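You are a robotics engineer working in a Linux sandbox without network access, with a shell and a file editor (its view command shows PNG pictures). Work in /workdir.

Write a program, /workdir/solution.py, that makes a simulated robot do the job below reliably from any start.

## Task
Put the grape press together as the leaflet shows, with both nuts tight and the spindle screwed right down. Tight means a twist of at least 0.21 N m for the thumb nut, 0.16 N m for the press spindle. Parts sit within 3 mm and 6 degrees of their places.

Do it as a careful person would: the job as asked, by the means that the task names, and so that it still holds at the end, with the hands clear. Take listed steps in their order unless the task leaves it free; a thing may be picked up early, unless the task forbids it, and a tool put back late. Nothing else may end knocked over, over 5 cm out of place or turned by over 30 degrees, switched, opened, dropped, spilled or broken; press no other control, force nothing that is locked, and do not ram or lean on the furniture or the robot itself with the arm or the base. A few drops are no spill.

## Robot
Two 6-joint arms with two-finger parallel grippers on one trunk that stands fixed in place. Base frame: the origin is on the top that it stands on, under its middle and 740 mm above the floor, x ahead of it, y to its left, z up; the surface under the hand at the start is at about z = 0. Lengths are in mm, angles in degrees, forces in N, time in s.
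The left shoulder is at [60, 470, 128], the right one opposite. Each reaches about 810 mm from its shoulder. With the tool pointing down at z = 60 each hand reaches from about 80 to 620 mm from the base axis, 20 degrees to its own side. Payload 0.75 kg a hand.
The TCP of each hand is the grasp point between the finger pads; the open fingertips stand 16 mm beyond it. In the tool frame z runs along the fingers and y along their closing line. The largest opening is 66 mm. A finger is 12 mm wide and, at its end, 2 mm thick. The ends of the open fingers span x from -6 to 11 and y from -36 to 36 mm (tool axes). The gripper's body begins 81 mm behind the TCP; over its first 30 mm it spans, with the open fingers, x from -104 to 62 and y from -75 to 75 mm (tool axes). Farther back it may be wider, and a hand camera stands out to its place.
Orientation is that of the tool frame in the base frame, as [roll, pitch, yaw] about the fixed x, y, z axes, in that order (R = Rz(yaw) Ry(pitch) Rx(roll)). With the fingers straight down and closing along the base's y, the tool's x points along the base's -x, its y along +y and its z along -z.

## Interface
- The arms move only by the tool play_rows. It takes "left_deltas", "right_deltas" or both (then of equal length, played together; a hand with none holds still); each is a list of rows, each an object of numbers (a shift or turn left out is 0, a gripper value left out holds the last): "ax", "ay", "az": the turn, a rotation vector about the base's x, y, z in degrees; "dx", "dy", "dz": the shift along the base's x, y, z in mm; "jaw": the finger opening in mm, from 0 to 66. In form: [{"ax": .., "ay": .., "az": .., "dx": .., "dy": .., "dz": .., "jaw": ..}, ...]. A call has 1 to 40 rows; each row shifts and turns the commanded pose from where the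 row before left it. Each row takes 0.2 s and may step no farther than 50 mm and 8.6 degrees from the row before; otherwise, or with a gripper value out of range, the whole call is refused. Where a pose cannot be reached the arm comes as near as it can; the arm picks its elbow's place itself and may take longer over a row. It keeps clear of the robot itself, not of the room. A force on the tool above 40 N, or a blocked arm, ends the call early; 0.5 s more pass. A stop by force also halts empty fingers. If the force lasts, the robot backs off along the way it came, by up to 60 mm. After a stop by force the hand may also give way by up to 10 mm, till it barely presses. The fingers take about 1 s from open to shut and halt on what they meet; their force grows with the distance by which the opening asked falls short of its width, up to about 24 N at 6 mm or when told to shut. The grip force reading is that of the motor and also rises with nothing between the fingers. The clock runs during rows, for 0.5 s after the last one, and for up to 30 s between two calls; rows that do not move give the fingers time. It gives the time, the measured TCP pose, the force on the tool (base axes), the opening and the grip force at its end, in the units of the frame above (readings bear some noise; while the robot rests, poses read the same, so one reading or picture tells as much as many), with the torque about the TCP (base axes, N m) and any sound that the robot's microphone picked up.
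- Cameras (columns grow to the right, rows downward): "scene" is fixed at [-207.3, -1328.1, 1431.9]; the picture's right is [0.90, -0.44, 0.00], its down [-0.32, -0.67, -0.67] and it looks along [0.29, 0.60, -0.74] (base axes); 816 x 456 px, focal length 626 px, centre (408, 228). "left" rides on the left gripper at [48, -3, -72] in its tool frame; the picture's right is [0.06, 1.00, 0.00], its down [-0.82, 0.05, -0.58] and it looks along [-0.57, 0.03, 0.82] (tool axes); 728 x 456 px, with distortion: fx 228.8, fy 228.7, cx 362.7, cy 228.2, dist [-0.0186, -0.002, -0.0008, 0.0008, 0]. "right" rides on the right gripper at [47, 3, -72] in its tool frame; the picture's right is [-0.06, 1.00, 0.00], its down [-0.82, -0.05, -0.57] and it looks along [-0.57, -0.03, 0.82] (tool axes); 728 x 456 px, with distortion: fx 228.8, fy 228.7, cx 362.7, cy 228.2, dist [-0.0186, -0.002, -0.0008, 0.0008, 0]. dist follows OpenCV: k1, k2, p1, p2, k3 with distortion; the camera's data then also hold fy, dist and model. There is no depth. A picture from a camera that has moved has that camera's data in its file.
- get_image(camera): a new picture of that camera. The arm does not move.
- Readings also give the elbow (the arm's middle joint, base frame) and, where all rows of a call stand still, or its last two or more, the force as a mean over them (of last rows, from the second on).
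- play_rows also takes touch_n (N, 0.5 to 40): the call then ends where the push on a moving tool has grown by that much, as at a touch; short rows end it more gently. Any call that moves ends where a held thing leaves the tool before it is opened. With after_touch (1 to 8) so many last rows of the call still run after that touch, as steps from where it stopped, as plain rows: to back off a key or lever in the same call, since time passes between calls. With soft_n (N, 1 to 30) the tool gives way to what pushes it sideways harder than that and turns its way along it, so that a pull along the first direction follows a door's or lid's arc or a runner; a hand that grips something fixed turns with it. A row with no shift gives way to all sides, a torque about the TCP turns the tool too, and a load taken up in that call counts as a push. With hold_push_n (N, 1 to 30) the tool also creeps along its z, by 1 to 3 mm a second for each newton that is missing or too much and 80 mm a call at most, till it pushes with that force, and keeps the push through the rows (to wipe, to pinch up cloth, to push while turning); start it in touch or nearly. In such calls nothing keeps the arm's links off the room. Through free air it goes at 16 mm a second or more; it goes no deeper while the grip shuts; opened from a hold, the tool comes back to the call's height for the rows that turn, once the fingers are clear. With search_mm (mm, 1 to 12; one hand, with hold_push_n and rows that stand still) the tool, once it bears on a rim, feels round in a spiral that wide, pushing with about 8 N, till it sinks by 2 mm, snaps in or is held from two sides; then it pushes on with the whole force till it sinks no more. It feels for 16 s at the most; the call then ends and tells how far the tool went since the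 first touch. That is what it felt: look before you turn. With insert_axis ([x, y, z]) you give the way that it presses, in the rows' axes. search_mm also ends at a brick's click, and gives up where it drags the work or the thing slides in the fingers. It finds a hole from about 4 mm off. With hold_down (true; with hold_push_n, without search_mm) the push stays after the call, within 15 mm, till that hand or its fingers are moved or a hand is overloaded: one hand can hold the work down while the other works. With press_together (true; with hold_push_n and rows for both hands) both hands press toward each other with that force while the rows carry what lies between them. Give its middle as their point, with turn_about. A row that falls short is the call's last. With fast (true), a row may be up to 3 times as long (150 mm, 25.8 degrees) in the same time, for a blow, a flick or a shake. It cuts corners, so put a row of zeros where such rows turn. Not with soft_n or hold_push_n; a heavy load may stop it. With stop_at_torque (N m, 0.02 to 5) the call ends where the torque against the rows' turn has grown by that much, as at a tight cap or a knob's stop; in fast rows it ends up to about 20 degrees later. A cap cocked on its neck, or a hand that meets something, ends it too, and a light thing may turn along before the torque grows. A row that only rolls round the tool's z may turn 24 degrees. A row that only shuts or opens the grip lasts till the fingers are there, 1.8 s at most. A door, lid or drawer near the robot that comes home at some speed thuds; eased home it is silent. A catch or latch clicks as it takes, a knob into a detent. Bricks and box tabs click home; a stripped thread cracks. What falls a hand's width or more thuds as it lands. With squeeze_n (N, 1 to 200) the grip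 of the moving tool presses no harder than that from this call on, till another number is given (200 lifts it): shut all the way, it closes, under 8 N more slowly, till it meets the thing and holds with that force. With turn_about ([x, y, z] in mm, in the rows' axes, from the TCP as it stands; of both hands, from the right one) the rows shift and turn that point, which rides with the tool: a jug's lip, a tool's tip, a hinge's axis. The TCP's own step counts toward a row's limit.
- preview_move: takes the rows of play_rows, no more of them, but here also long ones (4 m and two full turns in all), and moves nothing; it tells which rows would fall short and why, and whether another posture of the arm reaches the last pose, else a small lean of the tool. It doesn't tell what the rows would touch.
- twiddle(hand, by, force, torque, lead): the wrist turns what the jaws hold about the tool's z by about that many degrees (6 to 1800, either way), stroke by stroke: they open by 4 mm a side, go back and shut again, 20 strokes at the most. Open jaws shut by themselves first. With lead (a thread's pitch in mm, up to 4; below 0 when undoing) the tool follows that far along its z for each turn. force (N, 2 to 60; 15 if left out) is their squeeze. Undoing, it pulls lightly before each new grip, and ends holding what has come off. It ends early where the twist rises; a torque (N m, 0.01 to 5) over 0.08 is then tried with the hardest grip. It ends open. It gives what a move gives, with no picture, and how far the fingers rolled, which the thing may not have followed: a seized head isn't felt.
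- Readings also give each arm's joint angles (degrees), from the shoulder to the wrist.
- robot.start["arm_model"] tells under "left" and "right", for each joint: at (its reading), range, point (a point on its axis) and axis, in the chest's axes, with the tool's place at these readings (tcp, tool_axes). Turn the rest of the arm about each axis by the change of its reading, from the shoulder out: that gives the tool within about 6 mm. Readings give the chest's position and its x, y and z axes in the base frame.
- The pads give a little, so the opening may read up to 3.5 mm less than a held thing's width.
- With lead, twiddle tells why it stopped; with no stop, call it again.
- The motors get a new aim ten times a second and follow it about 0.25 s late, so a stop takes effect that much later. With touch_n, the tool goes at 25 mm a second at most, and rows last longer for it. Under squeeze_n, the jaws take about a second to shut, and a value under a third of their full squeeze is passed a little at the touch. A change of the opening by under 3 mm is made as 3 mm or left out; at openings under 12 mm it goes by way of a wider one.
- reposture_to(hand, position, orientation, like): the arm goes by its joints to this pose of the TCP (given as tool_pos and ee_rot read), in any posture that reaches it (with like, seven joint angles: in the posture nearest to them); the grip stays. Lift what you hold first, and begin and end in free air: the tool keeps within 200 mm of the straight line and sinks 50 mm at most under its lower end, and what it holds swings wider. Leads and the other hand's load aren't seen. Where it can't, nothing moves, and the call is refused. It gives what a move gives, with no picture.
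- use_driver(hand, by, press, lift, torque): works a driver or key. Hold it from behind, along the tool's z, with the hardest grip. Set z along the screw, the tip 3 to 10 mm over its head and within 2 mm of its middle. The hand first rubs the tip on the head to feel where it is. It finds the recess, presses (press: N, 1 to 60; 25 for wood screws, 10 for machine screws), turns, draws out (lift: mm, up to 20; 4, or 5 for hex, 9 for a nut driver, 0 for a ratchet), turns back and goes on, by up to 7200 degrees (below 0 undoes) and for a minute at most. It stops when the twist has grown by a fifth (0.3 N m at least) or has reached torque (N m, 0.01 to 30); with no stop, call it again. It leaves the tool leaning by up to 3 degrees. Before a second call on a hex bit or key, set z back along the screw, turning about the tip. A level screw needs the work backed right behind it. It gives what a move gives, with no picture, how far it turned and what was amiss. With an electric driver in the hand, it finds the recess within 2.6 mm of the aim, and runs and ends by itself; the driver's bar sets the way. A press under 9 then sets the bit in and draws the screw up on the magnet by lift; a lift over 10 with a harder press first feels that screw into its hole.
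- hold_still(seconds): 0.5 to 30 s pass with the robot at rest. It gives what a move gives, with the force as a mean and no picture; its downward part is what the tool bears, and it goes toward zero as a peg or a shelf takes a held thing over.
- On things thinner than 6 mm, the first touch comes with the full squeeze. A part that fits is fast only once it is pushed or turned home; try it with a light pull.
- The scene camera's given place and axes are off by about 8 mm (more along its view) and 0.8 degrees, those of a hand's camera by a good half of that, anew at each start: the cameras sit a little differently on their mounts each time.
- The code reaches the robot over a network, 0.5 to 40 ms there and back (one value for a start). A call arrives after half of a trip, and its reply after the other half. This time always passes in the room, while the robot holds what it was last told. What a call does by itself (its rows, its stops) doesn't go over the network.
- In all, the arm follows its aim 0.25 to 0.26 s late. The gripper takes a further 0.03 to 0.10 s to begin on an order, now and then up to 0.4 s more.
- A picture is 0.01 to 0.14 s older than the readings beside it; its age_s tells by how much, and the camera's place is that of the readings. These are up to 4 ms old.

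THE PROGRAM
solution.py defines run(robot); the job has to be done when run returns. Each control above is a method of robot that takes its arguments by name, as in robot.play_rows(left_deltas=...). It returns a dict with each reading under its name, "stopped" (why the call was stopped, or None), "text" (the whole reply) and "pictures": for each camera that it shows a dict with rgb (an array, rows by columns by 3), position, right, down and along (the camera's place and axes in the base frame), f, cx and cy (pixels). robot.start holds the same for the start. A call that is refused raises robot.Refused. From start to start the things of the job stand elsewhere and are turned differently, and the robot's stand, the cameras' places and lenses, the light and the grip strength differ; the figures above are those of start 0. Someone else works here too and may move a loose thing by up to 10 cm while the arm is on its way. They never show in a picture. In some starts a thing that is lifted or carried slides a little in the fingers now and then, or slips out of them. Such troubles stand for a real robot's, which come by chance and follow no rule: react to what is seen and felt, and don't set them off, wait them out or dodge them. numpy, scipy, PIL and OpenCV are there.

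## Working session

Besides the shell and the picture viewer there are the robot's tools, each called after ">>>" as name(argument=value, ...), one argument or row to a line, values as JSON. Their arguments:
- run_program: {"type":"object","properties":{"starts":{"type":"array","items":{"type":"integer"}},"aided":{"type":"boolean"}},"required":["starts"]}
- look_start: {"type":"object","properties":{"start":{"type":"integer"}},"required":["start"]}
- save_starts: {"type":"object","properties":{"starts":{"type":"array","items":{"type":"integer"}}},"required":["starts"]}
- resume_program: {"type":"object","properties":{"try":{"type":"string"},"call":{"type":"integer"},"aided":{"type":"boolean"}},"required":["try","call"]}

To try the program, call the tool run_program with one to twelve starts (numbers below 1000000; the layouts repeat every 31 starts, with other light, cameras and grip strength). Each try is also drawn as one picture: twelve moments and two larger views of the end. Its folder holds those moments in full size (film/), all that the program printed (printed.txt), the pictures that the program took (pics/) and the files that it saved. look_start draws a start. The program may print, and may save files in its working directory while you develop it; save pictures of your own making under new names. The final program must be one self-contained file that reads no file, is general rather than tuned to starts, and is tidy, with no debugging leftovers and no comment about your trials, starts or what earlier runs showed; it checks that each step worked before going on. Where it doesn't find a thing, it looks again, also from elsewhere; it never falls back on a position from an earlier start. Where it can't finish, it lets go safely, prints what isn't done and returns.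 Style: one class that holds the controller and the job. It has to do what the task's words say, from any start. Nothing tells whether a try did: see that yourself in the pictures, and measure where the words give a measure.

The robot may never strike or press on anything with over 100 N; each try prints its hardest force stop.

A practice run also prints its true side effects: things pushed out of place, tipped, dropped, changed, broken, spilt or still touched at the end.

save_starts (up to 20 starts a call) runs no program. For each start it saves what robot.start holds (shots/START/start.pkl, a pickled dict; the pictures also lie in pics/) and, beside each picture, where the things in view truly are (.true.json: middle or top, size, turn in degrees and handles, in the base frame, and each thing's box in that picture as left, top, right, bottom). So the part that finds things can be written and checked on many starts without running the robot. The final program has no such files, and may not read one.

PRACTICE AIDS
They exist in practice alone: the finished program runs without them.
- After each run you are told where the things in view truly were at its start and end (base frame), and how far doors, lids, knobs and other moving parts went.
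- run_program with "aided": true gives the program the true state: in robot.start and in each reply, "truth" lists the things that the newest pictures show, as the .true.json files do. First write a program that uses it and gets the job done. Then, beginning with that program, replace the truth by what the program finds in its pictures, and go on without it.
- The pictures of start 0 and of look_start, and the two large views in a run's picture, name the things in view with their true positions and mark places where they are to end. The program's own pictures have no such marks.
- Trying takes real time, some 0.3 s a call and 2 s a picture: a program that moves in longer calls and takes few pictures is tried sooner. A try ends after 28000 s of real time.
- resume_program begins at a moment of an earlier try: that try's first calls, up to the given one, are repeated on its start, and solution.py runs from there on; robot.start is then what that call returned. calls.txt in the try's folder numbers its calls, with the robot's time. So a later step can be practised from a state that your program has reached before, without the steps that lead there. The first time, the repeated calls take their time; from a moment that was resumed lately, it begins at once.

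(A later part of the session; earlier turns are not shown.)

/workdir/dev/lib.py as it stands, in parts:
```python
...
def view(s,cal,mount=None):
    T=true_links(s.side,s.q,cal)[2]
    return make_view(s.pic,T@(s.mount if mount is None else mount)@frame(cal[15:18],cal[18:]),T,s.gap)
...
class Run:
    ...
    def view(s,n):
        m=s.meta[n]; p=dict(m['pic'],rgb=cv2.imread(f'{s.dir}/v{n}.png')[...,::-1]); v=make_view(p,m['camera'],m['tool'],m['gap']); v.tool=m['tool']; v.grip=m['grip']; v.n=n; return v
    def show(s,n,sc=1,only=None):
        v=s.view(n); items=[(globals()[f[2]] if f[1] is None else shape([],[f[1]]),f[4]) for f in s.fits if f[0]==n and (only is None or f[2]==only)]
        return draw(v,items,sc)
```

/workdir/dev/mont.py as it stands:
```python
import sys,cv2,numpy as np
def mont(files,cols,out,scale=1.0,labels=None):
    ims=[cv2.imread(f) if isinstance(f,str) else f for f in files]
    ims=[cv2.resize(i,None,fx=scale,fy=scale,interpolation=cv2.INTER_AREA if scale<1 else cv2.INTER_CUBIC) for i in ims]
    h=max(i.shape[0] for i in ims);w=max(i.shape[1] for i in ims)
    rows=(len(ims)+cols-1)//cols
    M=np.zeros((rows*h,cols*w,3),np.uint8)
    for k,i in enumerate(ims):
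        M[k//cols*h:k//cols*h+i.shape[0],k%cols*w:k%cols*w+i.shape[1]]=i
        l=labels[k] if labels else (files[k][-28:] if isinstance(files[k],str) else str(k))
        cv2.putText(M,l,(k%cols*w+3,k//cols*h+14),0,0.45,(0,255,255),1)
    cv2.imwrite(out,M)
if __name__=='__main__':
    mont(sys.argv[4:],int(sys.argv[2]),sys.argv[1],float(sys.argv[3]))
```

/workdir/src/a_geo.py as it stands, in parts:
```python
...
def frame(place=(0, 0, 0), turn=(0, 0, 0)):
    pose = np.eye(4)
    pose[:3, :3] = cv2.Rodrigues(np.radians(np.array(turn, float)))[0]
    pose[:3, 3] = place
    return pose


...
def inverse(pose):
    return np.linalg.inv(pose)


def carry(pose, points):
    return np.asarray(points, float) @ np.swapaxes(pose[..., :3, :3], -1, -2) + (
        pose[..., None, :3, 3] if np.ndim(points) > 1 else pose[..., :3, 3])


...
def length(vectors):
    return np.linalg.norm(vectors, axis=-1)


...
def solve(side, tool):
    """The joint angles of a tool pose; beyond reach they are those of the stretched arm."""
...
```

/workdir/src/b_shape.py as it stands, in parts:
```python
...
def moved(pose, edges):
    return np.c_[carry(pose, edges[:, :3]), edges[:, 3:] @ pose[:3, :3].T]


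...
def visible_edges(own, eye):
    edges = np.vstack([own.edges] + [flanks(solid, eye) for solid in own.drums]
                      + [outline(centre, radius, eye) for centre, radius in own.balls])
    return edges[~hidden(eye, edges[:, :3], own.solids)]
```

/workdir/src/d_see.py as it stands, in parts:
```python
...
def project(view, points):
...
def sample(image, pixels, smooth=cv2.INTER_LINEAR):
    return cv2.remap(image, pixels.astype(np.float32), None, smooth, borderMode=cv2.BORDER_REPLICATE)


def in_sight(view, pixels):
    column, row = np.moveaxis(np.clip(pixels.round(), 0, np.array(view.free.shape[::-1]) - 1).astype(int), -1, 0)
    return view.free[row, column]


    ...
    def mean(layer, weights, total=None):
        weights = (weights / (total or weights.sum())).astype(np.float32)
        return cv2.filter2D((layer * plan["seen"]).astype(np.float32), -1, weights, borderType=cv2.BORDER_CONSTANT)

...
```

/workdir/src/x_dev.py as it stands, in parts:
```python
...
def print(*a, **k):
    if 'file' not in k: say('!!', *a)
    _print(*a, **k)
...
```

```bash
cd /workdir/runs; sed -n '/pick pressing/,/RECOVER/p' 023_start0/log.txt | cut -c1-200 | head -50; tail -22 023_start1/log.txt | cut -c1-200; grep -n "^==\|^!!\|pick" 023_start1/log.txt | cut -c1-150
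```

```text
113 pick pressing plate right at [ 429.3 -636.3    0.4] w 34 tilt 1 cost 0.1 to [ 386.6 -118.3   58. ]
    fit 115 group 0.77/0.95 d [ 0.1  1.1 -0.8 -0.4  0.8  2. ] at [ 429.3 -635.1   -0.8]
    fit 118 PLATE 0.82/0.95 d [0.1 0.5 0.1 0.1 0.  0. ] at [ 429.3 -634.6   -0.7]
122   gap 33.2
    fit 125 PLATE 0.72/0.70 d [-0.1  0.7  0.1  0.4  0.1 -0.1] at [ 385.7 -118.4   87.2]
    fit 125 group 0.89/0.15 d [-0.2 -0.4  0.7  0.1  0.1  0. ] at [ 386.1 -118.2    0.7]
125   sight True grip change [ 0.1  0.2 -0.1 -0.3  0.3  0.1] on base [  0.1  -0.3  86.5  -0.5   1.1 164.8] tilt 0.7
      truth {'name': 'grape press pan', 'centre': [370.0, -117.0, 94.0], 'yaw': -95.0, 'tilt': 0, 'foot_top_z': [0.0, 188.0]}
      truth {'name': 'pressing plate', 'centre': [381.0, -118.0, 129.0], 'yaw': 96.0, 'tilt': 0, 'foot_top_z': [86.0, 172.0]}
    fit 127 PLATE 0.73/0.69 d [-0.1  0.7  0.1  0.5  0.   0. ] at [ 386.3 -118.7   73.3]
    fit 127 group 0.85/0.16 d [-0.1  0.3  0.7  0.1  0.2 -0. ] at [ 386.5 -118.1    0.7]
127   sight True grip change [ 0.1  0.1 -0.1 -0.4  0.3 -0. ] on base [  0.3   0.1  72.7  -0.5   0.4 165.3] tilt 0.2
      truth {'name': 'grape press pan', 'centre': [370.0, -117.0, 94.0], 'yaw': -95.0, 'tilt': 0, 'foot_top_z': [0.0, 188.0]}
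      truth {'name': 'pressing plate', 'centre': [381.0, -119.0, 115.0], 'yaw': 96.0, 'tilt': 0, 'foot_top_z': [73.0, 158.0]}
128   line_up 1 calls; miss [0.  0.2 0.1] ang [ 0.2 -0.1  0.6] lead [ 0.  -0.2 -0.1  0.1 -0.1 -0.1  0.  -0.1  0.1 -0.1  0.1 -0. ]
129   height -0.7 of 10 off [-0.5 -0.6] F [-3.2, -2.9, -0.6] gap 33.2
130   height -5.2 of 10 off [-0.9 -1.1] F [10.4, 9.8, 0.7] gap 33.2
    fit 135 group 0.92/0.36 d [ 0.3  0.  -0.1 -0.   0.  -0.2] at [ 386.5 -118.4   -0.1]
    fit 135 PLATE 0.91/1.00 d [ -0.6  -0.8 -15.9   0.1  -0.   -0.4] at [ 387.  -119.3   41.3]
!! Setback: the pressing plate does not sit in its place.
135 RECOVER
136 pick pressing plate right at [ 387.  -119.3   41.3] w 34 tilt 0 cost 0.1 to [ 386.5 -118.4   57.2]
    fit 138 group 0.94/0.32 d [ 0.3 -0.2 -1.4 -0.1  0.2 -0. ] at [ 386.3 -118.6   -1.4]
    fit 138 PLATE 0.89/0.95 d [ 0.2  0.  -0.7 -0.1  0.2  0.2] at [ 386.9 -119.4   39.3]
    fit 141 PLATE 0.73/0.95 d [ 0.3  0.2  1.5 -0.1  0.   0. ] at [ 386.8 -119.1   40.8]
145   gap 33.2
    fit 147 PLATE 0.74/0.68 d [-0.1  0.1 -0.4  0.1  0.3  0. ] at [ 385.7 -119.6   85. ]
    fit 147 group 0.85/0.16 d [-0.5  0.   0.4 -0.   0.1  0.2] at [ 386.3 -118.1    0.4]
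147   sight True grip change [-0.1  0.2  0.4  0.1  0.3 -0. ] on base [  1.5  -0.5  84.6  -0.7   0.4 164.6] tilt 0.5
      truth {'name': 'grape press pan', 'centre': [370.0, -117.0, 94.0], 'yaw': -95.0, 'tilt': 0, 'foot_top_z': [0.0, 188.0]}
      truth {'name': 'pressing plate', 'centre': [380.0, -119.0, 127.0], 'yaw': 96.0, 'tilt': 0, 'foot_top_z': [84.0, 170.0]}
    fit 149 PLATE 0.77/0.68 d [-0.1  0.1 -0.4  0.1  0.2  0. ] at [ 385.7 -117.2   76.5]
    fit 149 group 0.88/0.15 d [-0.3 -0.3  0.9 -0.   0.2  0.1] at [ 386.1 -117.8    0.9]
149   sight True grip change [-0.1  0.1  0.4  0.1  0.2 -0. ] on base [ -0.9  -0.4  75.5   0.2  -0.1 164.9] tilt 0.4
      truth {'name': 'grape press pan', 'centre': [370.0, -117.0, 94.0], 'yaw': -95.0, 'tilt': 0, 'foot_top_z': [0.0, 188.0]}
      truth {'name': 'pressing plate', 'centre': [380.0, -118.0, 118.0], 'yaw': 97.0, 'tilt': 1, 'foot_top_z': [75.0, 162.0]}
154   line_up 5 calls; miss [-0.3 -0.5 -0.5] ang [ 0.6 -0.7  0.1] lead [-0.1 -0.2 -0.2  0.  -0.2 -0.  -0.  -0.  -0.   0.   0.1 -0. ]
155   height 2.1 of 10 off [ 0.3 -1.1] F [-4.9, -4.1, -1.4] gap 33.2
156   height -3.0 of 10 off [ 1.4 -0.1] F [9.3, 10.5, -0.3] gap 33.2
    fit 161 group 0.90/0.37 d [ 1.   0.1 -0.1 -0.2  0.1 -0.3] at [ 386.  -118.8   -0.1]
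    fit 161 PLATE 0.91/1.00 d [  0.9  -1.6 -15.3  -0.1   0.1   1. ] at [ 388.  -118.5   41.9]
!! Setback: the pressing plate does not sit in its place.
161 RECOVER
162 pick pressing plate right at [ 388.  -118.5   41.9] w 34 tilt 0 cost 0.1 to [ 386.2 -118.8   57.2]
    fit 164 group 0.93/0.32 d [-0.4  0.2 -1.9 -0.1  0.1  0.1] at [ 386.3 -118.3   -1.9]
    fit 164 PLATE 0.92/0.94 d [ 0.1 -0.1 -1.2  0.1  0.2 -0. ] at [ 388.3 -118.    38.9]
    fit 167 PLATE 0.75/0.95 d [ 0.4 -0.1  2.  -0.  -0.1 -0. ] at [ 388.5 -117.7   40.9]
171   gap 33.2
    fit 173 PLATE 0.72/0.69 d [-0.1  0.2 -0.8  0.1  0.3  0. ] at [ 385.9 -117.4   83.9]
    fit 173 group 0.85/0.16 d [-0.4 -0.1  0.7  0.   0.2  0.1] at [ 386.2 -117.9    0.7]
941 RECOVER
== trouble call 941 t=1178 cpu=223
== recovered call 942 t=1178 cpu=224
Traceback (most recent call last):
  File "solution.py", line 1676, in run
    script(d)
    ~~~~~~^^^
  File "solution.py", line 1690, in script
    d.work(steps[:1] + steps[3:] if quick else steps)
    ~~~~~~^^^^^^^^^^^^^^^^^^^^^^^^^^^^^^^^^^^^^^^^^^^
  File "solution.py", line 1580, in work
    self.recover() if shaken else step()
                                  ~~~~^^
  File "solution.py", line 1565, in fit_stave
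    plan = self.next_stave()
  File "solution.py", line 1558, in next_stave
    chosen = [plans[row][column] for row, column in zip(*linear_sum_assignment(costs)) if plans[row][column]]
                                                         ~~~~~~~~~~~~~~~~~~~~~^^^^^^^
ValueError: expected a matrix (2-D array), got a 1 array

!! FAILED 942 ValueError('expected a matrix (2-D array), got a 1 array')
== end call 942 t=1178 cpu=224
3:== stock call 79 t=189 cpu=75
4:79 pick drain board right at [ 433.5 -414.1    0.1] w 17 tilt 2 cost 0.1 to [ 368.  -119.5   24. ]
23:== drain board call 103 t=217 cpu=76
24:103 pick stave right at [ 255.4 -404.7    7.2] w 28 tilt 10 cost 3.7 to [ 359.4 -189.4   24.5]
66:== stave call 126 t=249 cpu=79
67:126 pick stave right at [ 308.7 -400.8    7.1] w 28 tilt 10 cost 3.1 to [376.2 -48.8  24.9]
109:== stave call 147 t=279 cpu=81
110:147 pick stave right at [ 251.9 -358.5    7.9] w 12 tilt 0 cost 0.9 to [433.  -91.9  24.1]
206:== stave call 206 t=340 cpu=85
207:206 pick stave right at [ 303.5 -309.1    7.4] w 12 tilt 0 cost 0.8 to [ 437.3 -127.6   23. ]
250:!! Setback: the stave does not sit in its place.
252:== trouble call 233 t=377 cpu=87
253:== recovered call 234 t=377 cpu=87
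254:234 pick stave right at [ 306.6 -355.1    7.2] w 12 tilt 0 cost 1.5 to [ 423.8 -162.2   24.1]
331:== stave call 268 t=416 cpu=90
332:268 pick stave right at [ 249.3 -312.6    7.3] w 12 tilt 0 cost 1.7 to [ 395.  -184.5   23.8]
393:== stave call 297 t=454 cpu=92
394:297 pick stave right at [269.1  85.9   9.3] w 12 tilt 20 cost 2.9 to [ 325.  -175.4   24.3]
568:== stave call 369 t=529 cpu=96
569:369 pick stave right at [220.5  69.9   5.7] w 12 tilt 10 cost 3.5 to [410.6 -62.7  23.7]
669:== stave call 417 t=585 cpu=101
670:417 pick stave right at [259.4 129.3   5.7] w 12 tilt 30 cost 2.9 to [311.8 -76.8  23.5]
770:== stave call 467 t=638 cpu=105
771:467 pick stave right at [207.6 114.3   5.4] w 12 tilt 20 cost 4.9 to [341.2 -54.7  22.9]
814:== stave call 499 t=676 cpu=108
815:499 pick stave right at [194.7 157.6   5.9] w 12 tilt 30 cost 4.5 to [ 298.3 -110.8   22.7]
1061:== stave call 605 t=780 cpu=115
1062:605 pick stave left at [246.9 172.5   5.6] w 12 tilt 30 cost 5.8 to [ 304.  -146.4   23.1]
1736:!! Setback: the stave does not go in.
1738:== trouble call 877 t=1101 cpu=220
1775:== recovered call 894 t=1121 cpu=221
1776:894 pick stave right at [268.8  84.    7.3] w 12 tilt 10 cost 3.5 to [ 304.  -147.    22.6]
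1838:!! Setback: the stave does not sit in its place.
1840:== trouble call 941 t=1178 cpu=223
1841:== recovered call 942 t=1178 cpu=224
1859:!! FAILED 942 ValueError('expected a matrix (2-D array), got a 1 array')
1860:== end call 942 t=1178 cpu=224
```

```bash
cd /workdir/runs/023_start1; grep -v "truth" log.txt | sed -n '/^206 pick/,/RECOVER/p' | cut -c1-170; grep -v "truth" log.txt | sed -n '/^499 pick/,/^== stave/p' | grep -v "  fit" | cut -c1-170 | head -60
```

```text
206 pick stave right at [ 303.5 -309.1    7.4] w 12 tilt 0 cost 0.8 to [ 437.3 -127.6   23. ]
    fit 208 group 0.79/0.79 d [-0.1  0.   1.4 -0.3 -0.2 -0.2] at [ 279.6 -356.8    1.4]
    fit 208 STAVE 0.72/0.81 d [ 0.2 -1.2  2.3 -0.7  0.1 -1.4] at [ 302.5 -309.4    9.4]
    fit 212 STAVE 0.68/0.83 d [ 2.   0.3  0.7  0.2 -0.4 -0.4] at [ 302.9 -311.4   10. ]
216   gap 10.8
    fit 218 STAVE 0.88/0.57 d [-0.5 -0.  -2.3  0.3  0.  -0.9] at [ 437.4 -127.9  117.4]
    fit 218 group 0.77/0.56 d [-0.4 -0.4 -0.1  0.5  0.4 -0.3] at [ 367.5 -119.9   -0.1]
218   sight True grip change [-0.4  0.5  2.3  0.3 -0.   0.9] on base [ -0.2 -69.3 118.1   1.    0.4 179.3] tilt 1.1
    fit 224 STAVE 0.93/0.57 d [-0.3 -0.2 -1.3  0.4  0.2 -0.5] at [ 438.8 -129.    47.9]
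    fit 224 group 0.72/0.40 d [ 0.1 -0.   0.1  0.4  0.3 -0.1] at [ 367.6 -119.8    0.1]
224   sight True grip change [ 0.   0.7  1.3  0.4 -0.2  0.5] on base [  -0.5  -71.5   48.3    0.    -0.6 -179.7] tilt 0.3
225   line_up 1 calls; miss [-0.1  0.  -0.1] ang [ 0.4 -0.5  0.5] lead [-0.  -0.1 -0.   0.1 -0.1  0.   0.  -0.   0.  -0.   0.1 -0. ]
226   height 5.9 of 14.0 off [-0.6 -0.5] F [-9.7, -8.7, 0.0] gap 10.8
227   height 5.5 of 14.0 off [0.6 0.7] F [8.8, 6.5, 7.8] gap 10.8
228   height 5.7 of 14.0 off [3.9 4. ] F [-11.6, -11.9, 11.4] gap 10.8
    fit 233 group 0.79/0.60 d [ 0.2 -0.1  0.1  0.1  0.1 -0.1] at [ 367.7 -119.6    0.1]
    fit 233 STAVE 0.76/0.85 d [-0.3 -0.2  3.7  0.4  0.4 -1.5] at [ 437.5 -128.2   27.7]
!! Setback: the stave does not sit in its place.
233 RECOVER
499 pick stave right at [194.7 157.6   5.9] w 12 tilt 30 cost 4.5 to [ 298.3 -110.8   22.7]
512   gap 10.8
514   sight True grip change [ 0.1 -0.1  0.2  0.5  1.   1.2] on base [ -2.1  71.2 125.1   1.6   0.2 178.4] tilt 1.0
517   sight True grip change [ 0.6  0.3 -1.   0.2  0.5  0.4] on base [   0.8   69.8   48.1    1.6   -0.5 -179.3] tilt 0.9
523   line_up 6 calls; miss [0.5 0.3 0.5] ang [ 0.9 -0.2 -0.7] lead [-0.  -0.  -0.   0.  -0.1  0.   0.  -0.   0.2  0.  -0.   0. ]
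524   height 18.4 of 14.0 off [0.9 1.3] F [-4.2, -4.9, 14.0] gap 10.8
525   height 18.3 of 14.0 off [1.3 2.3] F [-5.4, -8.1, 16.5] gap 10.8
527   sight True grip change [ 1.8  0.5 -1.7  0.1 -0.3  0.6] on base [  0.7  68.9  45.9  -3.2   0.  179.2] tilt 1.8
530   line_up 3 calls; miss [-0.2 -0.5 -0.5] ang [ 0.7 -0.6 -0.2] lead [ 0.  -0.  -0.2 -0.1 -0.1  0.   0.1  0.   0.1  0.  -0.   0.1]
531   height 18.4 of 14.0 off [0.9 1.7] F [-5.6, -8.2, 10.1] gap 10.8
532   height 18.7 of 14.0 off [1.4 3.4] F [-6.6, -8.6, 15.4] gap 10.8
534   sight True grip change [ 1.9  0.5 -1.6  0.   0.6  0.7] on base [  2.2  68.7  50.1  -0.5   1.2 179.9] tilt 0.7
541   line_up 7 calls; miss [-0.3  0.5  0.2] ang [ 0.8 -0.8 -0. ] lead [-0.1 -0.  -0.1 -0.  -0.1 -0.   0.   0.   0.1  0.1 -0.   0. ]
542   height 19.3 of 14.0 off [2.7 3.4] F [-5.0, -5.2, 14.2] gap 10.8
543   height 19.4 of 14.0 off [2.8 3.7] F [-7.9, -8.5, 17.2] gap 10.8
545   sight True grip change [ 1.3  0.5 -2.   0.   1.5  0.7] on base [  1.6  67.6  47.7  -0.4   1.2 179.7] tilt 0.5
551   line_up 6 calls; miss [-0.6 -0.3 -0.5] ang [ 0.8 -0.5  0.2] lead [-0.  -0.  -0.1 -0.  -0.1 -0.1  0.   0.   0.1  0.2 -0.   0. ]
552   height 18.8 of 14.0 off [1.8 2.7] F [-5.8, -7.6, 11.1] gap 10.8
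553   height 19.0 of 14.0 off [1.9 4.6] F [-7.4, -8.1, 13.3] gap 10.8
555   sight True grip change [ 1.6  0.3  0.1 -0.3  2.6  0.6] on base [   4.1   67.3   48.8    0.3   -0.7 -179.4] tilt 0.3
559   line_up 4 calls; miss [-0.1 -0.1 -0.1] ang [ 1.  -0.4 -1. ] lead [-0.1  0.  -0.1 -0.  -0.2 -0.1  0.1  0.   0.2  0.1 -0.   0. ]
560   sight True grip change [ 0.5  0.5 -2.6 -0.   2.   0.4] on base [ -0.1  71.   49.9  -2.8   0.8 178.9] tilt 1.6
560   line_up 0 calls; miss [-0.2 -0.  -0.2] ang [ 1.7 -0.7 -1.1] lead [-0.1  0.  -0.1 -0.  -0.2 -0.1  0.1  0.   0.2  0.1 -0.   0. ]
561   height 20.3 of 14.0 off [-2.3  1.2] F [-5.1, -7.7, 15.7] gap 10.8
562   height 20.2 of 14.0 off [-2.1  2. ] F [-6.8, -9.6, 17.8] gap 10.8
564   sight True grip change [ 3.   0.7 -1.9  0.   2.2  0.6] on base [ -2.1  73.   45.9  -2.1   0.6 178.8] tilt 1.2
571   line_up 7 calls; miss [0.5 0.3 0.5] ang [ 1.4 -0.7 -0.9] lead [ 0.   0.  -0.1 -0.  -0.1 -0.   0.1  0.   0.1  0.  -0.   0. ]
572   height 17.7 of 14.0 off [-1.3  1.6] F [-2.9, -6.4, 12.6] gap 10.8
573   height 17.7 of 14.0 off [-1.3  2.2] F [-3.5, -7.0, 17.5] gap 10.8
575   sight True grip change [ 2.5  0.6 -0.9  0.1  2.8  0.4] on base [  0.8  72.2  47.1  -1.8   0.9 179.2] tilt 1.0
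577   line_up 2 calls; miss [0.3 0.1 0.3] ang [ 0.8 -1.2  0.2] lead [ 0.   0.  -0.1 -0.  -0.1  0.   0.1  0.1  0.1  0.  -0.   0. ]
578   height 18.2 of 14.0 off [3.1 4.8] F [-6.2, -8.8, 12.0] gap 10.8
579   height 18.2 of 14.0 off [3.  6.3] F [-7.0, -9.7, 12.6] gap 10.8
581   sight True grip change [ 3.   1.1 -2.   0.2  3.5 -0.6] on base [   4.4   67.1   52.4    1.2   -3.7 -178.7] tilt 2.3
585   line_up 4 calls; miss [0.3 0.5 0.5] ang [ 0.6 -0.4  0. ] lead [-0.1  0.  -0.1 -0.  -0.   0.   0.   0.1  0.1  0.2 -0.   0. ]
586   sight True grip change [ 2.4  0.5 -0.8  0.3  4.1  0.3] on base [  3.1  70.1  42.6  -0.2  -0.1 179.2] tilt 0.2
589   line_up 3 calls; miss [-0.  -0.  -0.1] ang [ 0.5 -1.5  0.8] lead [-0.1  0.1 -0.1 -0.  -0.   0.  -0.   0.1  0.1  0.1 -0.   0. ]
590   sight True grip change [ 1.8  0.4 -0.7  0.3  4.8  0.4] on base [   2.2   70.4   47.2   -0.2   -2.3 -179.3] tilt 1.3
593   line_up 3 calls; miss [0.3 0.3 0.4] ang [ 0.8 -0.6  0.3] lead [-0.1  0.  -0.  -0.  -0.   0.1 -0.   0.1  0.2  0.1 -0.   0. ]
594   height 17.2 of 14.0 off [-0.   2.3] F [-4.6, -5.0, 12.7] gap 10.8
595   height 17.1 of 14.0 off [-0.1  3.1] F [-6.9, -8.4, 16.5] gap 10.8
597   sight True grip change [ 0.7  0.5 -3.1  0.3  4.7  0.4] on base [  0.5  69.7  48.6  -1.2   0.2 179.7] tilt 0.6
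597   line_up 0 calls; miss [-0.2  0.  -0.1] ang [ 0.8 -0.2 -0.3] lead [-0.1  0.  -0.  -0.  -0.   0.1 -0.   0.1  0.2  0.1 -0.   0. ]
598   height 8.7 of 14.0 off [-1.3 -2.5] F [0.9, -0.6, 3.7] gap 10.8
599   height 4.6 of 14.0 off [0.8 1. ] F [2.5, -1.0, 16.3] gap 10.8
600   height 4.5 of 14.0 off [1.9 4.3] F [-7.2, -9.4, 12.5] gap 10.8
== stave call 605 t=780 cpu=115
```

```bash
cd /workdir/dev; cat > acc.py <<'EOF'
"""acc.py run : sight estimates against truth"""
import sys,re,ast,numpy as np
np.set_printoptions(linewidth=200,suppress=True,precision=1)
L=open(f'/workdir/runs/{sys.argv[1]}/log.txt').read().split('\n')
out=[];name=None
for i,l in enumerate(L):
    if ' pick ' in l:
        if out: 
            a=np.array(out);print('   n',len(a),'mean',a.mean(0),'sd',a.std(0))
        out=[];print(l[:110]);name=l.split(' pick ')[1].split(' ')[0]
    if 'on base [' in l:
        v=np.array(l.split('on base [')[1].split(']')[0].split(),float)
        T=[];j=i+1
        while L[j].startswith('      truth'): T.append(ast.literal_eval(L[j][12:]));j+=1
        pan=[t for t in T if 'pan' in t['name']]; o=[t for t in T if 'pan' not in t['name']]
        if not pan or not o: continue
        y=np.radians(pan[0]['yaw']);R=np.array([[np.cos(y),-np.sin(y)],[np.sin(y),np.cos(y)]]);c=np.array(pan[0]['centre'][:2])+R@[0,10]
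        rel=[np.r_[R.T@(np.array(t['centre'][:2])-c),t['foot_top_z'][0]] for t in o]
        r=min(rel,key=lambda r:np.linalg.norm(r-v[:3]))
        if np.linalg.norm(r-v[:3])<12 and (v[2]<70 or name!='stave'): out.append(v[:3]-r)
if out: a=np.array(out);print('   n',len(a),'mean',a.mean(0),'sd',a.std(0))
EOF
python acc.py 023_start1; python acc.py 023_start0 | head -6;  python acc.py 023_start31 | head -6; grep "height" ../runs/016_start0/log.txt | awk '{printf "%s ",$3}'; echo; grep "height" ../runs/023_start1/log.txt | awk '{printf "%s ",$3}'
```

```text
79 pick drain board right at [ 433.5 -414.1    0.1] w 17 tilt 2 cost 0.1 to [ 368.  -119.5   24. ]
   n 2 mean [ 0.3 -1.3  1.1] sd [0.  0.4 0.2]
103 pick stave right at [ 255.4 -404.7    7.2] w 28 tilt 10 cost 3.7 to [ 359.4 -189.4   24.5]
   n 2 mean [ 1.2 -1.4  0.2] sd [0.  0.3 0.4]
126 pick stave right at [ 308.7 -400.8    7.1] w 28 tilt 10 cost 3.1 to [376.2 -48.8  24.9]
   n 2 mean [ 0.9 -2.1 -0.1] sd [0.7 0.3 0.3]
147 pick stave right at [ 251.9 -358.5    7.9] w 12 tilt 0 cost 0.9 to [433.  -91.9  24.1]
   n 5 mean [ 3.5 -0.7  6.4] sd [1.9 1.3 1.2]
206 pick stave right at [ 303.5 -309.1    7.4] w 12 tilt 0 cost 0.8 to [ 437.3 -127.6   23. ]
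   n 1 mean [-1.9 -1.1  5.3] sd [0. 0. 0.]
234 pick stave right at [ 306.6 -355.1    7.2] w 12 tilt 0 cost 1.5 to [ 423.8 -162.2   24.1]
   n 3 mean [-1.8 -0.4  2.7] sd [1.2 1.2 1.5]
268 pick stave right at [ 249.3 -312.6    7.3] w 12 tilt 0 cost 1.7 to [ 395.  -184.5   23.8]
   n 2 mean [-0.6  0.2  0.9] sd [0.4 0.  0.5]
297 pick stave right at [269.1  85.9   9.3] w 12 tilt 20 cost 2.9 to [ 325.  -175.4   24.3]
   n 8 mean [2.3 0.8 3.9] sd [0.7 0.9 1.2]
369 pick stave right at [220.5  69.9   5.7] w 12 tilt 10 cost 3.5 to [410.6 -62.7  23.7]
   n 4 mean [-0.5 -4.1  2. ] sd [0.6 0.2 2.3]
417 pick stave right at [259.4 129.3   5.7] w 12 tilt 30 cost 2.9 to [311.8 -76.8  23.5]
   n 5 mean [-1.4  0.9  4.3] sd [0.5 0.4 1.4]
467 pick stave right at [207.6 114.3   5.4] w 12 tilt 20 cost 4.9 to [341.2 -54.7  22.9]
   n 1 mean [ 1.3 -0.3  1.3] sd [0. 0. 0.]
499 pick stave right at [194.7 157.6   5.9] w 12 tilt 30 cost 4.5 to [ 298.3 -110.8   22.7]
   n 12 mean [-1.5 -0.9  3.2] sd [0.7 0.5 1.1]
605 pick stave left at [246.9 172.5   5.6] w 12 tilt 30 cost 5.8 to [ 304.  -146.4   23.1]
   n 31 mean [-2.5 -0.5 -0.1] sd [2.4 1.7 1.1]
894 pick stave right at [268.8  84.    7.3] w 12 tilt 10 cost 3.5 to [ 304.  -147.    22.6]
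   n 1 mean [-0.2 -0.2 10.2] sd [0. 0. 0.]
83 pick drain board right at [ 481.5 -387.    -0.1] w 17 tilt 2 cost 0.1 to [ 386.9 -118.    24. ]
   n 2 mean [-0.6 -0.6  1.4] sd [0.  0.4 0.4]
113 pick pressing plate right at [ 429.3 -636.3    0.4] w 34 tilt 1 cost 0.1 to [ 386.6 -118.3   58. ]
   n 2 mean [-0.3 -1.2  0.1] sd [0.4 0.2 0.4]
136 pick pressing plate right at [ 387.  -119.3   41.3] w 34 tilt 0 cost 0.1 to [ 386.5 -118.4   57.2]
   n 2 mean [-0.3 -0.5  0.5] sd [0.7 0.1 0. ]
85 pick drain board right at [ 482.2 -387.    -0.8] w 17 tilt 2 cost 0.1 to [ 387.8 -118.7   24. ]
   n 2 mean [-0.1 -1.2  0.9] sd [0.1 0.1 0.3]
106 pick pressing plate right at [ 429.8 -636.6   -0.9] w 34 tilt 1 cost 0.1 to [ 387.8 -118.8   58.5]
   n 2 mean [-0.1 -0.9  0.9] sd [0.  0.  0.4]
131 pick pressing plate right at [ 387.6 -118.9   41.7] w 34 tilt 0 cost 0.1 to [ 387.4 -119.4   57.6]
   n 2 mean [-0.4 -0.6  0.3] sd [0.4 0.2 0.1]
11.0 5.4 -0.2 14.8 4.4 0.7 8.9 -0.4 14.9 14.9 5.4 -1.3 14.1 14.0 14.9 14.6 14.3 14.3 13.9 13.8 14.0 14.0 15.9 14.0 14.7 14.6 8.9 0.2 15.5 15.4 14.2 13.8 14.7 14.2 15.3 15.1 8.2 -0.5 15.8 15.4 10.6 4.2 -1.0 8.5 0.8 12.5 12.3 6.1 -0.8 14.1 7.3 -0.1 24.0 22.4 7.2 6.6 6.0 6.0 6.0 5.7 24.9 24.5 24.9 24.4 4.3 4.1 4.1 
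6.7 -0.3 7.0 0.1 4.6 -0.6 19.7 19.5 7.1 7.0 6.4 5.9 5.5 5.7 7.6 4.2 4.1 16.3 16.3 8.6 0.1 19.7 19.6 19.8 19.7 19.3 19.3 18.8 18.7 17.9 17.7 17.3 17.3 6.1 1.6 1.2 19.7 19.7 14.4 14.3 18.6 18.5 6.5 -0.3 20.7 20.6 18.3 18.3 18.9 18.8 8.5 2.3 2.6 8.8 1.2 18.4 18.3 18.4 18.7 19.3 19.4 18.8 19.0 20.3 20.2 17.7 17.7 18.2 18.2 17.2 17.1 8.7 4.6 4.5 17.8 17.0 13.5 12.8 15.9 15.6 15.5 15.6 13.1 12.9 12.9 12.9 16.6 16.5 13.3 13.3 14.3 14.2 14.3 14.2 13.6 13.6 15.3 15.3 13.9 14.0 13.8 13.8 16.1 7.1 -2.1 10.5 9.4 8.7 8.7 
```

```bash
cd /workdir/dev; cat > t.py <<'EOF'
from lib import *
R=Run('023_start1')
ims=[R.show(n,3)[300:1250,500:1700] for n in (224,527)]
mont(ims,2,'/workdir/tmp/a.png',0.8)
EOF
python t.py
```

```text
(no output)
```

View /workdir/tmp/a.png

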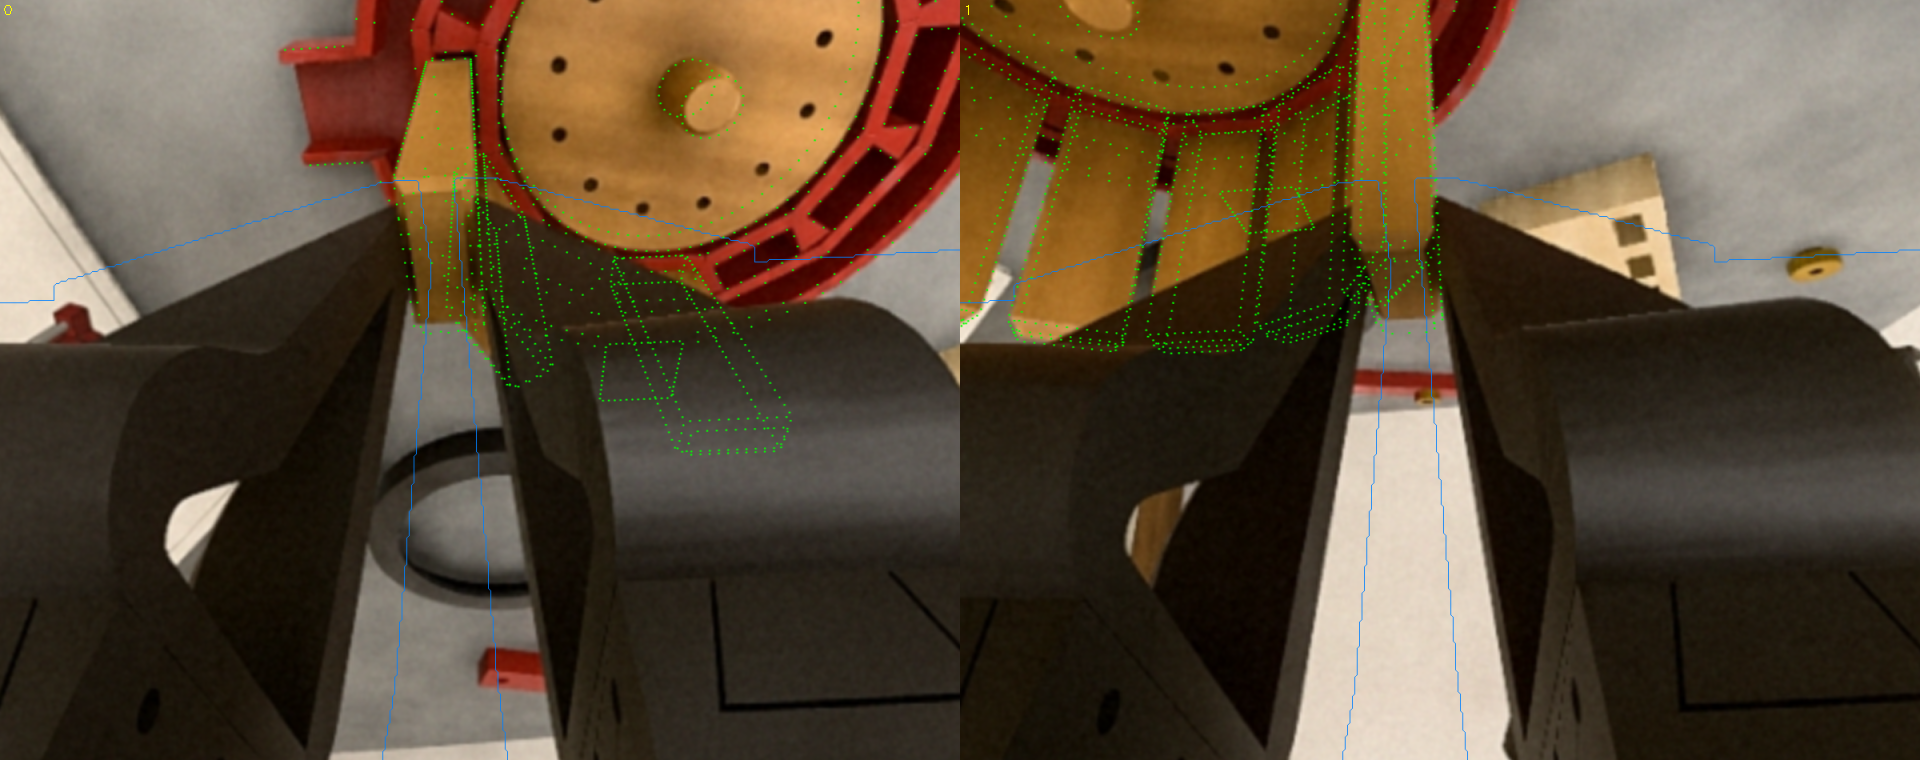

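```bash
cd /workdir/dev; cat > t.py <<'EOF'
from lib import *
def seek(view, edges, radius, gamma, norm):
    pixels = project(view, edges[:, :3])
    along = project(view, edges[:, :3] + 0.2 * edges[:, 3:]) - pixels
    along /= length(along)[:, None] + 1e-9
    across = along[:, ::-1] * (-1, 1)
    steps = np.arange(-radius - 1, radius + 1.1, 0.5)
    track = pixels[:, None] + steps[:, None] * across[:, None]
    colour = sum(sample(view.im[gamma], track + k * along[:, None], cv2.INTER_CUBIC) for k in (-1, 0, 1)) / 3
    d=colour[:, 2:] - colour[:, :-2]
    slope = length(d) / (np.sqrt(colour[:, 1:-1].mean(2).clip(0) / 100 + 0.2) if norm else 1)
    before, middle, after = slope[:, :-2], slope[:, 1:-1], slope[:, 2:]
    appeal = np.sqrt(middle) * ((middle >= before) & (middle > after)) * np.exp(-(steps[2:-2] / radius) ** 2)
    best = np.arange(len(edges)), appeal.argmax(1)
    curve = np.minimum(before - 2 * middle + after, -1e-6)[best]
    off=(steps[2:-2][best[1]] + np.clip(0.25 * (before - after)[best] / curve, -0.5, 0.5))
    c=colour.sum(2); con=(c[:,-1]-c[:,0])/(c[:,-1]+c[:,0])
    return off, np.sign(d.sum(2)[:,1:-1][best]), (appeal[best] > 0) & (middle[best] > 6) & in_sight(view, pixels), across
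for run in ('023_start1','023_start0','023_start31','022_start1'):
  R=Run(run)
  for side in ('left','right'):
    for names in (('PAN',),('DRAIN','PLATE'),('STAVE',),('BLOCK','BEAM','HOOP')):
      F={}
      for f in R.fits:
        if f[2] in names and R.meta[f[0]]['side']==side and f[5]>max(.62,F.get(f[0],[0]*6)[5]): F[f[0]]=f
      res={}
      for f in list(F.values())[-12:]:
        v=R.view(f[0]);raw=cv2.imread(f'{R.dir}/v{f[0]}.png')[...,::-1].astype(np.float32)
        v.im={g:cv2.GaussianBlur(128*(raw/128)**g,(0,0),.6) for g in (1,1.5,2.2)}
        E=moved(f[4],visible_edges(globals()[f[2]],carry(inverse(f[4]),v.eye)))
        for key in ((1,1),(1,0),(1.5,0),(2.2,0)):
            off,sg,real,ac=seek(v,E,2,*key); ok=real&(abs(off)<1)
            nud=np.array([f[4]@frame(s[:3],s[3:])@inverse(f[4]) for s in np.eye(7,6,-1)*.01]); P=(project(v,carry(nud,E[:,:3]))*ac).sum(-1); J=((P[1:]-P[0])/.01).T
            A=np.c_[sg,J][ok]; x=np.linalg.solve(A.T@A+1e-2*np.eye(7),A.T@off[ok]); res.setdefault(key,[]).append((x[0],np.std(off[ok]-A@x)))
      if res: print(run,side,names[0],len(F),{k:np.round(np.median(v,0),2).tolist() for k,v in res.items()})
EOF
python t.py
```

```text
023_start1 left PAN 6 {(1, 1): [-0.0, 0.57], (1, 0): [0.01, 0.55], (1.5, 0): [-0.0, 0.55], (2.2, 0): [0.02, 0.55]}
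023_start1 left STAVE 12 {(1, 1): [-0.12, 0.28], (1, 0): [-0.12, 0.27], (1.5, 0): [0.0, 0.3], (2.2, 0): [0.07, 0.33]}
023_start1 left BLOCK 6 {(1, 1): [-0.16, 0.3], (1, 0): [-0.11, 0.27], (1.5, 0): [-0.01, 0.26], (2.2, 0): [0.15, 0.27]}
023_start1 right PAN 7 {(1, 1): [-0.05, 0.37], (1, 0): [0.01, 0.37], (1.5, 0): [0.05, 0.36], (2.2, 0): [0.09, 0.38]}
023_start1 right DRAIN 9 {(1, 1): [0.04, 0.27], (1, 0): [0.12, 0.27], (1.5, 0): [0.13, 0.27], (2.2, 0): [0.19, 0.26]}
023_start1 right STAVE 90 {(1, 1): [-0.16, 0.28], (1, 0): [-0.11, 0.29], (1.5, 0): [-0.06, 0.27], (2.2, 0): [-0.02, 0.27]}
023_start1 right BLOCK 2 {(1, 1): [-0.15, 0.23], (1, 0): [-0.03, 0.22], (1.5, 0): [0.03, 0.23], (2.2, 0): [0.06, 0.23]}
023_start0 left PAN 8 {(1, 1): [-0.1, 0.32], (1, 0): [0.04, 0.31], (1.5, 0): [0.12, 0.31], (2.2, 0): [0.21, 0.3]}
023_start0 left BLOCK 6 {(1, 1): [-0.1, 0.26], (1, 0): [0.03, 0.22], (1.5, 0): [0.13, 0.2], (2.2, 0): [0.23, 0.2]}
023_start0 right PAN 8 {(1, 1): [-0.13, 0.27], (1, 0): [-0.01, 0.26], (1.5, 0): [0.06, 0.27], (2.2, 0): [0.14, 0.28]}
023_start0 right DRAIN 39 {(1, 1): [-0.1, 0.28], (1, 0): [-0.06, 0.27], (1.5, 0): [-0.02, 0.29], (2.2, 0): [0.02, 0.31]}
023_start0 right BLOCK 2 {(1, 1): [-0.25, 0.14], (1, 0): [-0.08, 0.13], (1.5, 0): [0.02, 0.14], (2.2, 0): [0.11, 0.15]}
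023_start31 left PAN 8 {(1, 1): [-0.22, 0.37], (1, 0): [-0.06, 0.33], (1.5, 0): [0.06, 0.32], (2.2, 0): [0.17, 0.32]}
023_start31 left BLOCK 6 {(1, 1): [-0.18, 0.3], (1, 0): [-0.03, 0.25], (1.5, 0): [0.14, 0.23], (2.2, 0): [0.26, 0.21]}
023_start31 right PAN 8 {(1, 1): [-0.08, 0.28], (1, 0): [0.03, 0.27], (1.5, 0): [0.09, 0.29], (2.2, 0): [0.16, 0.28]}
023_start31 right DRAIN 35 {(1, 1): [-0.11, 0.3], (1, 0): [-0.09, 0.29], (1.5, 0): [-0.09, 0.28], (2.2, 0): [-0.06, 0.31]}
023_start31 right BLOCK 2 {(1, 1): [-0.2, 0.18], (1, 0): [-0.04, 0.17], (1.5, 0): [0.04, 0.17], (2.2, 0): [0.12, 0.17]}
022_start1 left PAN 7 {(1, 1): [-0.02, 0.56], (1, 0): [-0.05, 0.55], (1.5, 0): [-0.06, 0.55], (2.2, 0): [-0.03, 0.57]}
022_start1 left BLOCK 6 {(1, 1): [-0.23, 0.31], (1, 0): [-0.11, 0.29], (1.5, 0): [0.06, 0.27], (2.2, 0): [0.17, 0.25]}
022_start1 right PAN 7 {(1, 1): [-0.02, 0.37], (1, 0): [0.01, 0.39], (1.5, 0): [0.05, 0.37], (2.2, 0): [0.06, 0.41]}
022_start1 right DRAIN 5 {(1, 1): [0.13, 0.3], (1, 0): [0.17, 0.29], (1.5, 0): [0.22, 0.29], (2.2, 0): [0.26, 0.29]}
022_start1 right BLOCK 3 {(1, 1): [-0.14, 0.29], (1, 0): [0.02, 0.29], (1.5, 0): [0.03, 0.3], (2.2, 0): [0.09, 0.28]}
```

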